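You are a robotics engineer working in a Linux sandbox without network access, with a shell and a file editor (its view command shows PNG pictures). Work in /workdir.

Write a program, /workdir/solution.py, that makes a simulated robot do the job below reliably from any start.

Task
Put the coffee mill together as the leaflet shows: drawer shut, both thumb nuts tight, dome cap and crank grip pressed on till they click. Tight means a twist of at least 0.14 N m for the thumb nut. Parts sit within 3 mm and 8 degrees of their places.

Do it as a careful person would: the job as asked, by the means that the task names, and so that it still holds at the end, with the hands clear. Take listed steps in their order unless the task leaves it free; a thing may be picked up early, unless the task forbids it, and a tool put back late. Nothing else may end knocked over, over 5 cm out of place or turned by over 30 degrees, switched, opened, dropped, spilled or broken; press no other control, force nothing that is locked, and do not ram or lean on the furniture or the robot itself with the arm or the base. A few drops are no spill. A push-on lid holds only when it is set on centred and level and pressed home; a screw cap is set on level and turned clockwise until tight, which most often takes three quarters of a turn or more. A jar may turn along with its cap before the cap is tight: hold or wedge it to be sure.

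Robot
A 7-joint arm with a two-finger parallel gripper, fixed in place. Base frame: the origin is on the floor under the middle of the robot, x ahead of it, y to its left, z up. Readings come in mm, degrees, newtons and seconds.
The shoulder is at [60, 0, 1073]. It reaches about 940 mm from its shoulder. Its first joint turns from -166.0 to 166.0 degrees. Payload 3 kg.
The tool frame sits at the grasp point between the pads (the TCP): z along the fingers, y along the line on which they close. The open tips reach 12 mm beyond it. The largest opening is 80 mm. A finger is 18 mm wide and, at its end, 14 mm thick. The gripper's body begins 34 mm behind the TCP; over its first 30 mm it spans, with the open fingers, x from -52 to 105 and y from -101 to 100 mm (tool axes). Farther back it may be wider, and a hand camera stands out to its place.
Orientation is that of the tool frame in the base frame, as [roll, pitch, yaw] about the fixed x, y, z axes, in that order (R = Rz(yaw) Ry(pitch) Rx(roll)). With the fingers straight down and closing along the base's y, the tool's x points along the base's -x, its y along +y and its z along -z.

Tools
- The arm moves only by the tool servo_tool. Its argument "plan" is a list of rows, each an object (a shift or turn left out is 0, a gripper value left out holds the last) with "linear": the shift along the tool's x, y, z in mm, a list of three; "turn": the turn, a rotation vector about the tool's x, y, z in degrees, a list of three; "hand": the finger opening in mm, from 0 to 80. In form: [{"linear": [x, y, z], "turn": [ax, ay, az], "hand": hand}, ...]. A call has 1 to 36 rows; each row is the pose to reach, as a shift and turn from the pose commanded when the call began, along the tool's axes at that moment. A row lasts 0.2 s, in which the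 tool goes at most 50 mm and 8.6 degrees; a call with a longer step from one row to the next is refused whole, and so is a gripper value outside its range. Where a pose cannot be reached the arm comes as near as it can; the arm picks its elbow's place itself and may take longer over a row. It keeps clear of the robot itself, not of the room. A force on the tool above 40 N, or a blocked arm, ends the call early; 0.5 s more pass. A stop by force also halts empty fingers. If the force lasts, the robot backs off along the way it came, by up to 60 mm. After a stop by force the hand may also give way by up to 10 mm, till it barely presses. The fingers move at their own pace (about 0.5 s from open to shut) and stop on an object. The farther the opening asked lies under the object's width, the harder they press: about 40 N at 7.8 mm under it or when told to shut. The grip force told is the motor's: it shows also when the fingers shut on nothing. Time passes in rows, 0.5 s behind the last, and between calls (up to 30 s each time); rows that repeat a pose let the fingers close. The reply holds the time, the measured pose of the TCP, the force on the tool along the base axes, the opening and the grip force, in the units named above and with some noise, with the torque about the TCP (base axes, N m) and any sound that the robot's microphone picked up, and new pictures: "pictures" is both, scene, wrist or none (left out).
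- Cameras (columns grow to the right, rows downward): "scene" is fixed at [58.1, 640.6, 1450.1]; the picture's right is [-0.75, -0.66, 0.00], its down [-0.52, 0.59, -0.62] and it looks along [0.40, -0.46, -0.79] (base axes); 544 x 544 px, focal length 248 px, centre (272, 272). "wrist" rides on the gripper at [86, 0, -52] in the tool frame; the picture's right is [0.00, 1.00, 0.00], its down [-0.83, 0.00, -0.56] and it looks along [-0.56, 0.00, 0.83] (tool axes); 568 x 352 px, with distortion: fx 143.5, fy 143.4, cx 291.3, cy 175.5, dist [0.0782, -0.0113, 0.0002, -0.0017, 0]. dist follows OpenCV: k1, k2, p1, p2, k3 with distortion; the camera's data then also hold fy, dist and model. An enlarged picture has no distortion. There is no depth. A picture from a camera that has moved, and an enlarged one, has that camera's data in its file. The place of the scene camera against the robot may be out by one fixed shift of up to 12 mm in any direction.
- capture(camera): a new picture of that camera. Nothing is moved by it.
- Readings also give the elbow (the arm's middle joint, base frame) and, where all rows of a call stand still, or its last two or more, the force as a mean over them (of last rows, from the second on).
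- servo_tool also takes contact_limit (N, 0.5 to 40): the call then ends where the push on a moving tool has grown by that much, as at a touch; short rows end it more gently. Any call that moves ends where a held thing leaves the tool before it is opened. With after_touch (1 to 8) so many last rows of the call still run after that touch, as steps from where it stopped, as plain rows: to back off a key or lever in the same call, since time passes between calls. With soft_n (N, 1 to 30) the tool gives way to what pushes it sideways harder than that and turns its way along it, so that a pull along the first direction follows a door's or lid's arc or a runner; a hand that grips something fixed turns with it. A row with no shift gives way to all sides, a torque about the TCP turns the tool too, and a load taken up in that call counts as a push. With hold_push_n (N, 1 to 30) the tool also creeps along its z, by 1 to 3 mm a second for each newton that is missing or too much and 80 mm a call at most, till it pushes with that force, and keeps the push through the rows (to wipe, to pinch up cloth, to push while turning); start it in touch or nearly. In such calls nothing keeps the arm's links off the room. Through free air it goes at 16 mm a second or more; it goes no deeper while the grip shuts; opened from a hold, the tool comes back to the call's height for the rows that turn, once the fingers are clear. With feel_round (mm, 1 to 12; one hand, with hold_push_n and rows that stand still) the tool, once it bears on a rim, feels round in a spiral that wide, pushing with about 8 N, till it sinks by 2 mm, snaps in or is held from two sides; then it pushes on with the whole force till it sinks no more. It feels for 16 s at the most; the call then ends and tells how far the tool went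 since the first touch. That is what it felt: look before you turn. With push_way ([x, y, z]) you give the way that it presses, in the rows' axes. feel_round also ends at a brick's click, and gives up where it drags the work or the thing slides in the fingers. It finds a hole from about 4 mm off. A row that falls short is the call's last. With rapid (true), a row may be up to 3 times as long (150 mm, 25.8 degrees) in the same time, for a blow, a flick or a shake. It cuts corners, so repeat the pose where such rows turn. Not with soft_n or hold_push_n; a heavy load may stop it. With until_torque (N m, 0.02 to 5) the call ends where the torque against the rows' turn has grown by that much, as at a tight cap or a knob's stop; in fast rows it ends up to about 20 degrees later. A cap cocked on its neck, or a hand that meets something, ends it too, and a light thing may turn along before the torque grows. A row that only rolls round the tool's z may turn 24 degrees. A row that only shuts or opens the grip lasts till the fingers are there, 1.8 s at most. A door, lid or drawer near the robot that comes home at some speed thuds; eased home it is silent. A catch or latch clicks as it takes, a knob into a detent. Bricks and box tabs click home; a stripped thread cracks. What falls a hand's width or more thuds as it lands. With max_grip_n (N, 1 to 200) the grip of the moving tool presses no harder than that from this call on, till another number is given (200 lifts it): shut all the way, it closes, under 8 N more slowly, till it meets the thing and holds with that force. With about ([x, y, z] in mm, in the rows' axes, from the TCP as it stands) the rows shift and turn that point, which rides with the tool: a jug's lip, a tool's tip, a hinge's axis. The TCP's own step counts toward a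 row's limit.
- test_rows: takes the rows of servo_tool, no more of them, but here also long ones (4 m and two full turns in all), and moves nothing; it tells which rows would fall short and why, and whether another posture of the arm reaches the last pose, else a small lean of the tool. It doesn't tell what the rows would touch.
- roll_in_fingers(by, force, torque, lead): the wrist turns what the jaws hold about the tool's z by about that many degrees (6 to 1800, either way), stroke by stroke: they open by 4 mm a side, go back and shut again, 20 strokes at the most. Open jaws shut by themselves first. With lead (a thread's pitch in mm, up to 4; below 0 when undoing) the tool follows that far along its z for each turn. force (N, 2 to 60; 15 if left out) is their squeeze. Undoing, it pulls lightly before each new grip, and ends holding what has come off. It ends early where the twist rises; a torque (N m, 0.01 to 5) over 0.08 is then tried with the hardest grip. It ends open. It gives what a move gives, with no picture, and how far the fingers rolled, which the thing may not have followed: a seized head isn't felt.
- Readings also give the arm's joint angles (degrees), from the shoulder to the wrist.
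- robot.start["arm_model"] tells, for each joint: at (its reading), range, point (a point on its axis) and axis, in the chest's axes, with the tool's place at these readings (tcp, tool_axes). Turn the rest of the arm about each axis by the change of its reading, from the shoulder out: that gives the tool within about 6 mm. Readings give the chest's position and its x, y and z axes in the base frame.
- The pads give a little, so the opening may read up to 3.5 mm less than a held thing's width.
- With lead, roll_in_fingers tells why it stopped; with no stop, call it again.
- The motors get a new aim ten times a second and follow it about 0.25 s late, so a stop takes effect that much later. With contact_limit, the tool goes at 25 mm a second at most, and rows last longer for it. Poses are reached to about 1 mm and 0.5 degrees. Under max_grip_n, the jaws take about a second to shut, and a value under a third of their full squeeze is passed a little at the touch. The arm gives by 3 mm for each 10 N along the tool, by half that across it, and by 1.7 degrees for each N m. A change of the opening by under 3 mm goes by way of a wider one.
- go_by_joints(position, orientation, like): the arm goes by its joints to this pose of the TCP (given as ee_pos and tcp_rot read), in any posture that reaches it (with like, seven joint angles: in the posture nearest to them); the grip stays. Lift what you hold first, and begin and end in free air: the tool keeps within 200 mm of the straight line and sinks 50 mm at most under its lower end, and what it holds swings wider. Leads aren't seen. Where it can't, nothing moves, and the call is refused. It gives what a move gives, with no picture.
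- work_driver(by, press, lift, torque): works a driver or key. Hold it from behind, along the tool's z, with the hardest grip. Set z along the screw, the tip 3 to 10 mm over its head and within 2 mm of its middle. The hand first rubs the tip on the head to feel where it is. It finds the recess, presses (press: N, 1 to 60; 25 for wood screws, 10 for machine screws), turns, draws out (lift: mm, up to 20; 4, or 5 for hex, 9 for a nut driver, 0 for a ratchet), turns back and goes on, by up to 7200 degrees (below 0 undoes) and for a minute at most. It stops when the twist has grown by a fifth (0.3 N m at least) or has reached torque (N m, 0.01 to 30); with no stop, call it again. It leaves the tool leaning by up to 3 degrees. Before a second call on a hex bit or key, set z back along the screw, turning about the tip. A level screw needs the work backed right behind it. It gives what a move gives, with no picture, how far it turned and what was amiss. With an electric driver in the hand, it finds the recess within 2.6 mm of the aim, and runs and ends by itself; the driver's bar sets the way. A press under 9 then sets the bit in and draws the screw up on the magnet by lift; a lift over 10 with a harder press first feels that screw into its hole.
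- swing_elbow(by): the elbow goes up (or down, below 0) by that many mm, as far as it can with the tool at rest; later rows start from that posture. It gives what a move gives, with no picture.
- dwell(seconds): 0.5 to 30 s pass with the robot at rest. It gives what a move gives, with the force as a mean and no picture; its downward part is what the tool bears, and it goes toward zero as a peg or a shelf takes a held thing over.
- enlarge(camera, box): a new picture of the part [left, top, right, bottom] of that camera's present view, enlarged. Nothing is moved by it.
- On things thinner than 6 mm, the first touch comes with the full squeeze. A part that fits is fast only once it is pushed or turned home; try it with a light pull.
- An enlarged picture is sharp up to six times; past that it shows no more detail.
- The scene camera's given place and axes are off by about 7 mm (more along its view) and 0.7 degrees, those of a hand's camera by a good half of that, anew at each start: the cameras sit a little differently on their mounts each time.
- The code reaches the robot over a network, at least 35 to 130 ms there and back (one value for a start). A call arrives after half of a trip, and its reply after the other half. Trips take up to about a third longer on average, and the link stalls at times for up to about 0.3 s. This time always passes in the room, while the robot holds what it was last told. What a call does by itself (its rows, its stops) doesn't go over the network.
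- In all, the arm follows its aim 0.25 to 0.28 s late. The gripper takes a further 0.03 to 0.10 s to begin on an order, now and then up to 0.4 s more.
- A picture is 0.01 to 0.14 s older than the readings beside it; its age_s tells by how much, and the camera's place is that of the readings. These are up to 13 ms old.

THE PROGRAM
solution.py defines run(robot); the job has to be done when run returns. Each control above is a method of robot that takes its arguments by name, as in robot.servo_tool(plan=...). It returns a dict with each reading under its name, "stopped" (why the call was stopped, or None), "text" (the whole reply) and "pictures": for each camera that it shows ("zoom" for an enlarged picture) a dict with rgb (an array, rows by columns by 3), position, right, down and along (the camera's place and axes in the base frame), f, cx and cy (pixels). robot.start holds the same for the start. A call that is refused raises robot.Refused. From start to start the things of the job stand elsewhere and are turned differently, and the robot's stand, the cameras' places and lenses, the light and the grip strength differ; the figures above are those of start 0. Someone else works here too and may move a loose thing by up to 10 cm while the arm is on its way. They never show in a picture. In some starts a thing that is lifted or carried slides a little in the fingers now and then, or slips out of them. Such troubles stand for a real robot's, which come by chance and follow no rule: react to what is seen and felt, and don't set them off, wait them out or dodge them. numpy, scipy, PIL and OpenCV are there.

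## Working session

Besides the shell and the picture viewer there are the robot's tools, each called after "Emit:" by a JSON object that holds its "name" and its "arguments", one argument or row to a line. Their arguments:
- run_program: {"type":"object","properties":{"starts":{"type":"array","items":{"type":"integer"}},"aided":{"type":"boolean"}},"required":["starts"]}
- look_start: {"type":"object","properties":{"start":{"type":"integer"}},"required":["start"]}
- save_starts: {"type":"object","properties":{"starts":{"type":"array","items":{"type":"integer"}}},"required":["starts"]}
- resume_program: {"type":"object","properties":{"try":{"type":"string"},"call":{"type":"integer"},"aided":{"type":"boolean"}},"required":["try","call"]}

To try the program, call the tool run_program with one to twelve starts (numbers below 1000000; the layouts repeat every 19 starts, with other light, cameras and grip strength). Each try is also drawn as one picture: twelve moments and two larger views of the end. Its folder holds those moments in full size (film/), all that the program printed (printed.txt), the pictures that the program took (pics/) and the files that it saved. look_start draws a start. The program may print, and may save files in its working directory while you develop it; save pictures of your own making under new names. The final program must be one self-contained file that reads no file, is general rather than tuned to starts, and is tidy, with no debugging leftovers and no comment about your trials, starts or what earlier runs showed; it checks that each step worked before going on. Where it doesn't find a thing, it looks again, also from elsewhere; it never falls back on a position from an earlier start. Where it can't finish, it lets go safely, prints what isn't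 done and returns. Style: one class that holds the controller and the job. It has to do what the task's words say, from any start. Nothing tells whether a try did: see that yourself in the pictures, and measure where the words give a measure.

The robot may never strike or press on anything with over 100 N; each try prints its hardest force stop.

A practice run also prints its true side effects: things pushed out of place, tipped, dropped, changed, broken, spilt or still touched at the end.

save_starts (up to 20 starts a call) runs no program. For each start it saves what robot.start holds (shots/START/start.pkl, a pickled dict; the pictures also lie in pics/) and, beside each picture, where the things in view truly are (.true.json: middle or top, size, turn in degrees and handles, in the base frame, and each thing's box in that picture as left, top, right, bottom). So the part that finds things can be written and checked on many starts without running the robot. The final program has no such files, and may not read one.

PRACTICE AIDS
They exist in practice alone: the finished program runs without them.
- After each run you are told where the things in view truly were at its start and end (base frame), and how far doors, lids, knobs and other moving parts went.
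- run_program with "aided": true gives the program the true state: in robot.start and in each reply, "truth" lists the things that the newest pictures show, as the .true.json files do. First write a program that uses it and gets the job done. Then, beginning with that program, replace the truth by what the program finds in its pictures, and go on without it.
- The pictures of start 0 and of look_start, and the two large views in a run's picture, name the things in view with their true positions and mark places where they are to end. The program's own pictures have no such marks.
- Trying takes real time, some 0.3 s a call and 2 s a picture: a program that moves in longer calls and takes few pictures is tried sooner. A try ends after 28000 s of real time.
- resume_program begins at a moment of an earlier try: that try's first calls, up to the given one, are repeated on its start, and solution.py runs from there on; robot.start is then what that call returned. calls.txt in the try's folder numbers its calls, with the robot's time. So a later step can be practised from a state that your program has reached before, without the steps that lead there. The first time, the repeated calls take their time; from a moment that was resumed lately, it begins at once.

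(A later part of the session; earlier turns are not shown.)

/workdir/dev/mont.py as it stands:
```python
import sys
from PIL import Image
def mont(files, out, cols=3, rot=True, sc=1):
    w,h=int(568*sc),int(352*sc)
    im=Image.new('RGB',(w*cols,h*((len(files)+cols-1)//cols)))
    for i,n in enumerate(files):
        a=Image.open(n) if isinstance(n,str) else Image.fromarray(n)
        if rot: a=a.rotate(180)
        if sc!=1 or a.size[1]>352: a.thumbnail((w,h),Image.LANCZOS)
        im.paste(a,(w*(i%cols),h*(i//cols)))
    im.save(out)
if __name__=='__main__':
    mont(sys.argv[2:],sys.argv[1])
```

View /tmp/a.png

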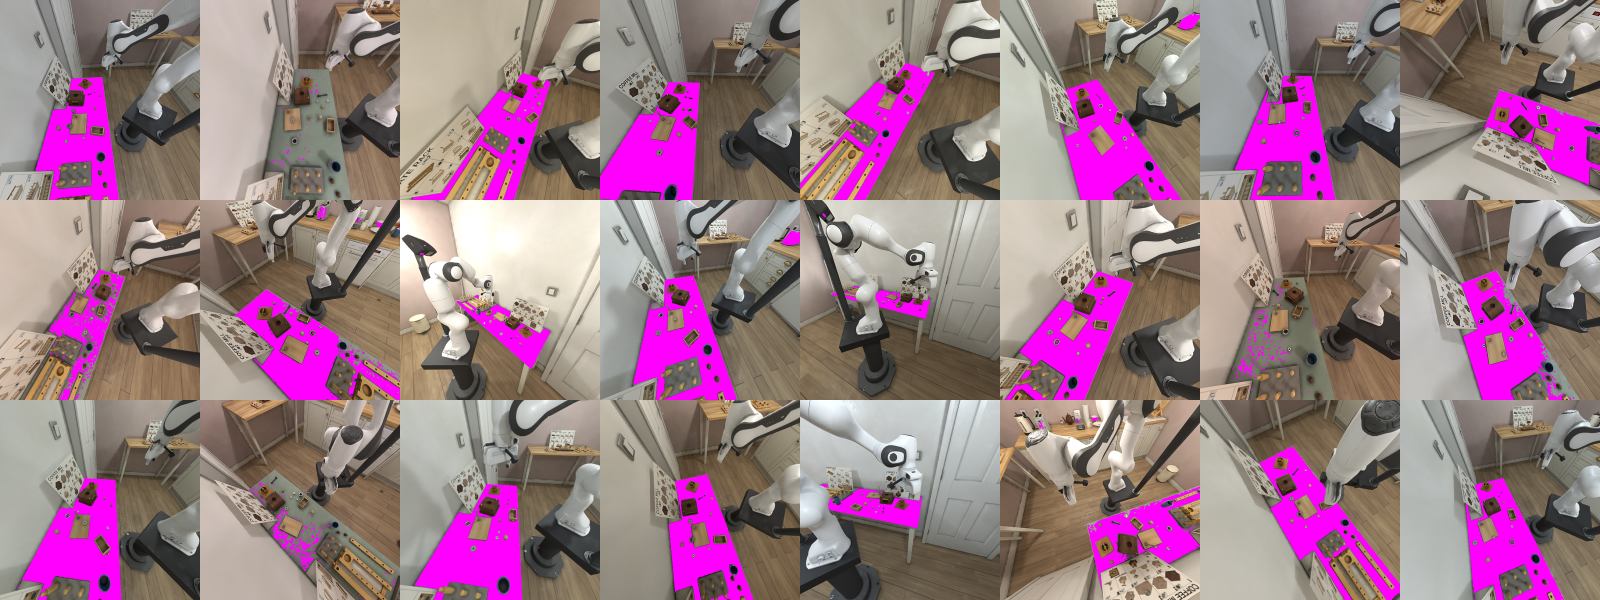

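```bash
cd /workdir && ls -la . src dev runs && cat src/0_head.py src/a_geometry.py
```

```text
.:
total 40
drwxr-xr-x  8 agent agent 4096 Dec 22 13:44 .
drwxr-xr-x 22 root  root  4096 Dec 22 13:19 ..
drwxr-xr-x  2 agent agent 4096 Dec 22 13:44 dev
drwxr-xr-x  2 agent agent 4096 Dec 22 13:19 pics
drwxr-xr-x 12 agent agent 4096 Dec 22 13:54 runs
drwxr-xr-x 26 agent agent 4096 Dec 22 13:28 shots
-rw-r--r--  1 agent agent  234 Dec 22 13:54 solution.py
drwxr-xr-x  2 agent agent 4096 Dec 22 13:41 src
drwxr-xr-x  3 agent agent 4096 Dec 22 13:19 start0

dev:
total 56
drwxr-xr-x 2 agent agent 4096 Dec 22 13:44 .
drwxr-xr-x 8 agent agent 4096 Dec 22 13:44 ..
-rw-r--r-- 1 agent agent 3469 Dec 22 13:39 acc.py
-rw-r--r-- 1 agent agent 3569 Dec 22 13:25 base.py
-rw-r--r-- 1 agent agent 9017 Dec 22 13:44 exp1.py
-rw-r--r-- 1 agent agent 1681 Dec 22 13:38 m1.py
-rw-r--r-- 1 agent agent  933 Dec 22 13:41 m2.py
-rw-r--r-- 1 agent agent 2611 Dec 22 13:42 m3.py
-rw-r--r-- 1 agent agent 4492 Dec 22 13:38 meas.py
-rw-r--r-- 1 agent agent  498 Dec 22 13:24 mont.py
-rw-r--r-- 1 agent agent 1978 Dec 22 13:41 orth.py

runs:
total 48
drwxr-xr-x 12 agent agent 4096 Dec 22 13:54 .
drwxr-xr-x  8 agent agent 4096 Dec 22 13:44 ..
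drwxr-xr-x  4 agent agent 4096 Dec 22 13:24 002_start1
drwxr-xr-x  4 agent agent 4096 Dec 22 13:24 003_start1
drwxr-xr-x  4 agent agent 4096 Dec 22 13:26 004_start1
drwxr-xr-x  4 agent agent 4096 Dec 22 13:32 006_start17
drwxr-xr-x  4 agent agent 4096 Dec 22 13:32 006_start4
drwxr-xr-x  4 agent agent 4096 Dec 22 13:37 007_start11
drwxr-xr-x  4 agent agent 4096 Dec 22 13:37 007_start8
drwxr-xr-x  4 agent agent 4096 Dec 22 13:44 008_start2
drwxr-xr-x  4 agent agent 4096 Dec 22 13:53 009_start2
drwxr-xr-x  4 agent agent 4096 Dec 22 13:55 010_start2

src:
total 28
drwxr-xr-x 2 agent agent 4096 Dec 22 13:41 .
drwxr-xr-x 8 agent agent 4096 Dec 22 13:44 ..
-rw-r--r-- 1 agent agent  303 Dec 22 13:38 0_head.py
-rw-r--r-- 1 agent agent 9096 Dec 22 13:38 a_geometry.py
-rw-r--r-- 1 agent agent 2993 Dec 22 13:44 b_shapes.py
"""Puts the coffee mill together. Lengths are in mm, angles in degrees, forces in newtons."""

from itertools import product
from types import SimpleNamespace as Record

import cv2
import numpy as np
from numpy.linalg import norm
from scipy import ndimage
from scipy.spatial.transform import Rotation


# ---------------------------------------------------------------- rigid motions

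UP = np.array([0.0, 0.0, 1.0])


def pose(position=(0, 0, 0), turn=(0, 0, 0)):
    """4 x 4 pose from a position and a rotation vector in degrees."""
    result = np.eye(4)
    result[:3, :3] = Rotation.from_rotvec(np.array(turn, float), degrees=True).as_matrix()
    result[:3, 3] = position
    return result


def inverse(frame):
    return np.linalg.inv(frame)


def apply(frame, points):
    return np.asarray(points, float) @ frame[:3, :3].T + frame[:3, 3]


def moved(frame, shift=(0, 0, 0), turn=(0, 0, 0)):
    """The frame shifted, and turned about its own origin, both along its parent's axes."""
    result = pose(turn=turn) @ frame
    result[:3, 3] = frame[:3, 3] + shift
    return result


def turn_between(start, end):
    """Rotation vector in degrees, along the parent's axes, that takes one frame to the other."""
    return Rotation.from_matrix(end[:3, :3] @ start[:3, :3].T).as_rotvec(degrees=True)


def turn_onto(source, target):
    """Smallest rotation vector in degrees that takes one unit vector to the other."""
    axis = np.cross(source, target)
    return unit(axis) * np.degrees(np.arctan2(norm(axis), source @ target))


def unit(vectors):
    return vectors / np.maximum(norm(vectors, axis=-1, keepdims=True), 1e-9)


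def wrap(angle):
    return (angle + 180) % 360 - 180


def bearing(vector):
    return np.degrees(np.arctan2(vector[1], vector[0]))


def tilt(frame):
    return np.degrees(np.arccos(np.clip(frame[2, 2], -1, 1)))


def lattice(*axes):
    return np.stack(np.meshgrid(*axes, indexing="ij"), -1).reshape(-1, len(axes)).astype(float)


def steps(low, high, step):
    """Middles of equal intervals, about a step long, between two values."""
    count = max(1, round(abs(high - low) / step))
    return low + (np.arange(count) + 0.5) * (high - low) / count


# ---------------------------------------------------------------- shapes

def lathe(profile, colour, at=(0, 0, 0), turn=(0, 0, 0), cut=False):
    """Solid of revolution; the (radius, height) corners run counter-clockwise round its section."""
    corners = np.array(profile, float)
    low = corners[:, 1].min() - 1
    section = np.zeros((int((np.ptp(corners[:, 1]) + 2) * 10), int(corners[:, 0].max() * 10) + 10), np.uint8)
    cv2.fillPoly(section, [np.rint((corners - [0, low]) * 10).astype(np.int32)], 1)
    depth = (ndimage.distance_transform_edt(section) - ndimage.distance_transform_edt(1 - section)) / 10
    along = unit(np.roll(corners, -1, 0) - corners)
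    return Record(corners=corners, normals=along[:, ::-1] * [1, -1], depth=depth, low=low,
                  frame=pose(at, turn), colour=colour, cut=cut, half=None)


def box(x, y, z, colour, cut=False):
    spans = np.array([x, y, z], float)
    return Record(half=np.ptp(spans, axis=1) / 2, frame=pose(spans.mean(1)), colour=colour, cut=cut)


def depth_in_solid(solid, points):
    local = (points - solid.frame[:3, 3]) @ solid.frame[:3, :3]
    if solid.half is not None:
        return (solid.half - np.abs(local)).min(-1)
    rows = np.clip((local[..., 2] - solid.low) * 10 + 0.5, 0, solid.depth.shape[0] - 1)
    columns = np.minimum(np.hypot(local[..., 0], local[..., 1]) * 10 + 0.5, solid.depth.shape[1] - 1)
    return solid.depth[rows.astype(int), columns.astype(int)]


def depth_in(solids, points):
    """How deep the points lie in the material; below zero outside it."""
    depth = np.max([depth_in_solid(solid, points) for solid in solids if not solid.cut], 0)
    for solid in solids:
        if solid.cut:
            depth = np.minimum(depth, -depth_in_solid(solid, points))
    return depth


def revolve(radius, height, angles):
    radius, height, angles = np.broadcast_arrays(radius, height, angles)
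    return np.stack([radius * np.cos(angles), radius * np.sin(angles), height], -1)


def solid_creases(solid, step):
    """Rows of point, tangent and both face normals along a solid's creases, in its own frame."""
    if solid.half is None:
        for index, (radius, height) in enumerate(solid.corners):
            if radius > 0:
                angles = steps(0, 2 * np.pi, min(step / radius, 0.5))
                yield (revolve(radius, height, angles), revolve(1.0, 0.0, angles + np.pi / 2),
                       revolve(*solid.normals[index - 1], angles), revolve(*solid.normals[index], angles))
        return
    for axis, first, second in product(range(3), (-1, 1), (-1, 1)):
        along, one, other = np.roll(np.eye(3), -axis, 0) * [[1], [first], [second]]
        run = steps(-solid.half[axis], solid.half[axis], step)[:, None]
        yield np.broadcast_arrays((one + other) * solid.half + run * along, along, one, other)


def solid_skin(solid, step):
    """Rows of point and normal on a solid's faces, in its own frame."""
    if solid.half is None:
        for start, end, normal in zip(solid.corners, np.roll(solid.corners, -1, 0), solid.normals):
            for share in steps(0, 1, step / norm(end - start)):
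                radius, height = start + share * (end - start)
                if radius > 0:
                    angles = steps(0, 2 * np.pi, min(step / radius, 1.0))
                    yield revolve(radius, height, angles), revolve(*normal, angles)
        return
    for axis, side in product(range(3), (-1, 1)):
        spans = [[side * half] if k == axis else steps(-half, half, step) for k, half in enumerate(solid.half)]
        yield np.broadcast_arrays(lattice(*spans), side * np.eye(3)[axis])


def solid_limbs(solid, eye, step):
    """Rows of point and tangent where a round solid's faces turn away from the eye."""
    eye = apply(inverse(solid.frame), eye)
    for start, end, normal in zip(solid.corners, np.roll(solid.corners, -1, 0), solid.normals):
        if normal[0] > 0.05:
            radius, height = (start + steps(0, 1, step / norm(end - start))[:, None] * (end - start)).T
            cosine = (radius - normal[1] / normal[0] * (eye[2] - height)) / max(np.hypot(*eye[:2]), 1e-6)
            real = np.abs(cosine) < 1
            for side in (-1, 1):
                angles = np.arctan2(eye[1], eye[0]) + side * np.arccos(cosine[real])
                yield revolve(radius[real], height[real], angles), revolve(*unit(end - start), angles)


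def gather(solid, pieces):
    """Joins rows of a point and its directions, and carries them into the part's frame."""
    rows = np.concatenate([np.stack(piece, 1) for piece in pieces]) @ solid.frame[:3, :3].T
    rows[:, 0] += solid.frame[:3, 3]
    return rows


def shape(step, *solids):
    """A part made of solids and cuts, with points every step along its creases and on its faces."""
    creases, skin, colours = [], [], []
    for solid in solids:
        rows = gather(solid, solid_creases(solid, step))
        corner = unit(rows[:, 2] + rows[:, 3])
        across = np.cross(rows[:, 1], corner)
        filled = sum(depth_in(solids, rows[:, 0] + 0.5 * way) > 0 for way in (corner, -corner, across, -across))
        smooth = (rows[:, 2] * rows[:, 3]).sum(1) > 0.8
        creases.append(rows[(filled % 2 == 1) | smooth])
        rows = gather(solid, solid_skin(solid, 2 * step)) * [[1], [-1 if solid.cut else 1]]
        rows = rows[(depth_in(solids, rows[:, 0] + 0.4 * rows[:, 1]) < 0)
                    & (depth_in(solids, rows[:, 0] - 0.4 * rows[:, 1]) > 0)]
        skin.append(rows)
        colours += [solid.colour] * len(rows)
    skin = np.concatenate(skin)
    low, high = skin[:, 0].min(0), skin[:, 0].max(0)
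    middle = (low + high) / 2
    return Record(solids=solids, step=step, creases=np.concatenate(creases), skin=skin, colours=np.array(colours),
                  low=low, high=high, middle=middle, radius=norm(skin[:, 0] - middle, axis=1).max())


def hidden(body, points, eye):
    """Which points the body hides from the eye; all are given in the body's frame."""
    rays = unit(eye - points)
    with np.errstate(divide="ignore", invalid="ignore"):
        bounds = np.stack([(body.low - points) / rays, (body.high - points) / rays])
    enter = np.maximum(np.nanmax(bounds.min(0), 1), 0.5)
    leave = np.minimum(np.nanmin(bounds.max(0), 1), norm(eye - points, axis=1))
    result = leave > enter
    if result.any():
        length = (leave - enter)[result, None]
        run = enter[result, None] + length * steps(0, 1, 1.5 / length.max())
        samples = points[result, None] + run[..., None] * rays[result, None]
        result[result] = (depth_in(body.solids, samples) > 0.2).any(1)
    return result


def outline(body, eye):
    """Rows of point and tangent along the edges that the body shows to an eye in its frame."""
    rows = body.creases
    facing = np.einsum("nkj,nj->nk", rows[:, 2:], eye - rows[:, 0]) > 0
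    sharp = (rows[:, 2] * rows[:, 3]).sum(1) <= 0.8
    found = [rows[sharp | (facing[:, 0] != facing[:, 1]), :2]]
    found += [gather(solid, solid_limbs(solid, eye, body.step))
              for solid in body.solids if solid.half is None and not solid.cut]
    rows = np.concatenate(found)
    return rows[~hidden(body, rows[:, 0], eye)]
```

```bash
cd /workdir && cat src/b_shapes.py dev/meas.py
```

```text
# ---------------------------------------------------------------- the kit

STUDS = [(46, 46, 80), (-46, -46, 80)]
CRANK_THROW = 75.5

SHAPES = dict(
    case=shape(3, box((-68, 68), (-68, 68), (0, 16), "walnut"),
               box((-59.9, 59.9), (-59.9, 59.9), (16, 79.8), "walnut"),
               box((-29, 29), (-59.9, 30), (16, 50), "walnut", cut=True),
               box((-25, 25), (-60.3, -59.9), (52.4, 66), "any"),
               lathe([(0, 58), (4.5, 58), (4.5, 68), (19.6, 68), (19.6, 80), (0, 80)], "any", cut=True),
               *[lathe([(0, 0), (3, 0), (3, 12.5), (2, 14), (0, 14)], "any", at=stud) for stud in STUDS]),
    block=shape(4, box((-85, 85), (-60, 60), (0, 14), "beech")),
    hopper=shape(2, box((-58, 58), (-58, 58), (0.3, 3.7), "brass"),
                 lathe([(20, 3.7), (23.5, 3.7), (23.5, 12), (28.7, 25), (29.4, 51), (28.9, 52), (27, 52), (26.5, 26),
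                        (20, 13)], "brass"),
                 lathe([(4.4, 42), (9.5, 42), (9.5, 58), (4.4, 58)], "brass"),
                 box((-28, -8), (-4, 4), (47.5, 50.8), "brass"), box((8, 28), (-4, 4), (47.5, 50.8), "brass"),
                 *[lathe([(0, 0), (radius, 0), (radius, 3.7), (0, 3.7)], "any", at=(x, y, 0), cut=True)
                   for x, y, radius in ((46, 46, 3.8), (-46, -46, 3.8), (0, 0, 20))]),
    drawer=shape(2, box((-27.9, 27.9), (-32, 56), (0, 31.9), "beech"),
                 box((-28.3, 28.3), (-40, -32), (0, 35.4), "beech"),
                 box((-24.1, 24.1), (-32, 52), (4, 31.9), "beech", cut=True),
                 lathe([(0, 0), (2.3, 0), (2.3, 6), (8, 9.5), (8, 13.3), (5.2, 15.7), (0, 16)], "any",
                       at=(0, -40, 18), turn=(90, 0, 0))),
    spindle=shape(1.5, lathe([(0, 0), (3.9, 0), (3.9, 10), (12, 10), (12, 14), (6, 30), (3.9, 30), (3.9, 123.2),
                              (3.1, 124), (0, 124)], "any")),
    crank=shape(1.5, box((8, 68), (-6, 6), (0, 5), "iron"),
                lathe([(4.3, 0), (9.9, 0), (9.9, 15.7), (5.2, 16), (4.3, 15)], "iron"),
                lathe([(0, 0), (9.5, 0), (9.5, 5.4), (0, 5.4)], "iron", at=(CRANK_THROW, 0, 0)),
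                lathe([(0, 5.4), (3.8, 5.4), (3.8, 18.5), (3, 19.5), (0, 19.5)], "any", at=(CRANK_THROW, 0, 0))),
    grip=shape(1, lathe([(0, 0), (8.9, 0), (8.6, 14.3), (12.6, 21.5), (13.5, 31.3), (9.8, 37.3), (0, 39)], "beech")),
    nut=shape(1, lathe([(3.2, 1), (4.3, 0), (7, 0), (7, 6.5), (10.3, 6.5), (10.3, 17), (9.9, 18), (4.3, 18),
                        (3.2, 17)], "brass")),
    ring=shape(1.5, lathe([(13.1, 2), (15, 0), (18, 0), (19, 1), (19, 20), (18, 21), (15, 21), (13.1, 19)], "steel")),
    wheel=shape(1.5, lathe([(4.3, 1), (5.3, 0), (16.4, 0), (16.8, 1), (16.8, 8), (16.4, 9), (5.3, 9), (4.3, 8)],
                           "steel")),
    sleeve=shape(1, lathe([(4.3, 1), (5.3, 0), (9, 0.5), (9, 11.5), (5.3, 12), (4.3, 11)], "nylon")),
    cap=shape(1, lathe([(0, 0), (9.4, 0), (9.4, 9.3), (8.3, 10.5), (7.3, 13.4), (4.5, 16.2), (0, 17)], "steel")),
)


import pickle,glob,sys
exec(open('/workdir/src/0_head.py').read()); exec(open('/workdir/src/a_geometry.py').read())
sys.path.insert(0,'/workdir/dev')
from mont import mont
np.set_printoptions(precision=2,suppress=True,linewidth=200)
NAMES={'coffee mill case':'case','burr ring':'ring','mill spindle':'spindle','bean hopper':'hopper','spindle sleeve':'sleeve','setting wheel':'wheel','mill crank':'crank','mill drawer':'drawer','thumb nut':'nut','dome cap':'cap','crank grip':'grip','parts block':'block','fingers':'fingers'}
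def mkview(p):
    T=np.eye(4); T[:3,:3]=Rotation.from_matrix(np.array([p['right'],p['down'],p['along']]).T).as_matrix(); T[:3,3]=p['position']
    return Record(rgb=p['rgb'],img=p['rgb'].astype(np.float32),given=T,frame=T.copy(),f=p['f'],c=np.array([p['cx'],p['cy']]))
def project(v,P):
    L=(P-v.frame[:3,3])@v.frame[:3,:3]
    return L[...,:2]/L[...,2:]*v.f+v.c-0.5
def sample(img,uv):
    uv=uv.astype(np.float32); return cv2.remap(img,uv[...,0],uv[...,1],cv2.INTER_LINEAR,borderMode=cv2.BORDER_REPLICATE)
def edges(v,body,T,reach):
    rows=outline(body,apply(inverse(T),v.frame[:3,3])); P=apply(T,rows[:,0]); t=rows[:,1]@T[:3,:3].T
    uv=project(v,P); d=project(v,P+t*.1)-uv; ok=(uv>4).all(1)&(uv<[563,346]).all(1)
    P,uv,d=P[ok],uv[ok],unit(d[ok]); n=d[:,::-1]*[1,-1]
    if len(P)<3: return None
    L=(P-v.frame[:3,3])@v.frame[:3,:3]; scale=v.f/np.median(L[:,2]); K=int(reach*scale)+4
    s=np.arange(-K,K+1)
    prof=np.stack([sample(v.img,uv[:,None]+s[None,:,None]*n[:,None]+k*d[:,None]) for k in (-2,-1,0,1,2)])
    g=norm(ndimage.gaussian_filter1d(prof.mean(0),0.9,axis=1,order=1),axis=-1)
    gt=norm(ndimage.gaussian_filter1d(prof[3:].mean(0)-prof[:2].mean(0),0.9,axis=1),axis=-1)/3
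    a,b,c=g[:,:-2],g[:,1:-1],g[:,2:]
    peak=(b>a)&(b>=c)&(b>2*gt[:,1:-1])&(b>1.5)
    off=s[1:-1]+np.where(peak,(a-c)/np.minimum(2*(a-2*b+c),-1e-6),0)
    w=peak*b**2/(b**2+6**2)
    G=np.c_[n,-(n*L[:,:2]).sum(1)/L[:,2]]*(v.f/L[:,2:]); Gw=G@v.frame[:3,:3].T
    return Record(off=off,w=w,scale=scale,J=np.c_[Gw,np.radians(np.cross(P-T[:3,3],Gw))],M=-np.c_[G,np.radians(np.cross(L,G))],uv=uv,n=n,P=P,local=rows[ok,0],L=L)
def joint(objs,corr,sched,msig=(8,8,8,1,1,1),intr=False):
    """objs: body,T,views,sigma"""
    k=len(objs); X=np.zeros(3)
    for sg in sched:
        E=[]
        for i,o in enumerate(objs):
            for v in o.views:
                v.frame=v.given@corr; e=edges(v,o.body,o.T,2.5*sg)
                if e is None: continue
                e.A=np.zeros((len(e.J),6*k+9)); e.A[:,6*i:6*i+6]=e.J; e.A[:,-9:-3]=e.M
                e.A[:,-3]=(e.n*(e.uv-v.c)).sum(1)/100; e.A[:,-2:]=e.n
                e.v=v; e.i=i; E.append(e)
        x=np.zeros(6*k+9); pr=1/np.r_[np.concatenate([o.sigma for o in objs]),msig,[1 if intr else 1e-6]*3]**2
        for it in range(6):
            H=np.diag(pr); b=np.zeros(len(x))
            for e in E:
                s=max(sg*e.scale,0.7); d=e.off-(e.A@x)[:,None]; W=e.w*np.exp(-.5*(d/s)**2); j=W.argmax(1); r=np.arange(len(j))
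                w=W[r,j]/s**2; H+=e.A.T@(e.A*w[:,None]); b+=e.A.T@(w*e.off[r,j]); e.res=d[r,j]; e.wt=W[r,j]
            x=np.linalg.solve(H,b)
        for i,o in enumerate(objs): o.T=moved(o.T,x[6*i:6*i+3],x[6*i+3:6*i+6])
        corr=corr@pose(x[-9:-6],x[-6:-3])
        for v in {id(v):v for o in objs for v in o.views}.values(): v.f*=1+x[-3]/100; v.c=v.c+x[-2:]
        X+=x[-3:]
    if intr: print('intr',X)
    return corr,E
def draw(v,items,sc=1):
    im=cv2.resize(v.rgb,None,fx=sc,fy=sc,interpolation=cv2.INTER_CUBIC)
    for body,T in items:
        rows=outline(body,apply(inverse(T),v.frame[:3,3]))
        for u in (project(v,apply(T,rows[:,0]))+.5)*sc-.5:
            if 0<=u[0]<im.shape[1]-1 and 0<=u[1]<im.shape[0]-1: cv2.circle(im,(int(u[0]*16),int(u[1]*16)),8,(255,0,255),-1,cv2.LINE_8,4)
    return im
def load(s):
    D=pickle.load(open(glob.glob(f'/workdir/runs/*_start{s}/views.pkl')[0],'rb')); objs=[]
    for t in D['truth']:
        if t['name'] not in NAMES: continue
        o=Record(kind=NAMES[t['name']],T=pose(t['centre'][:2]+[t['foot_top_z'][0]],[0,0,t['yaw']]),views=[],truth=t)
        for e in D['log']:
            if e['name']==t['name']:
                v=mkview(e['pic']); v.rep=e['rep']
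                if o.kind!='nut' or norm(project(v,np.array(t['centre']))-[284,176])<100: o.views.append(v)
        objs.append(o)
    fing=[mkview(e['pic']) for e in D['log'][:5]]
    for v,e in zip(fing,D['log']): v.rep=e['rep']
    return objs,fing
```

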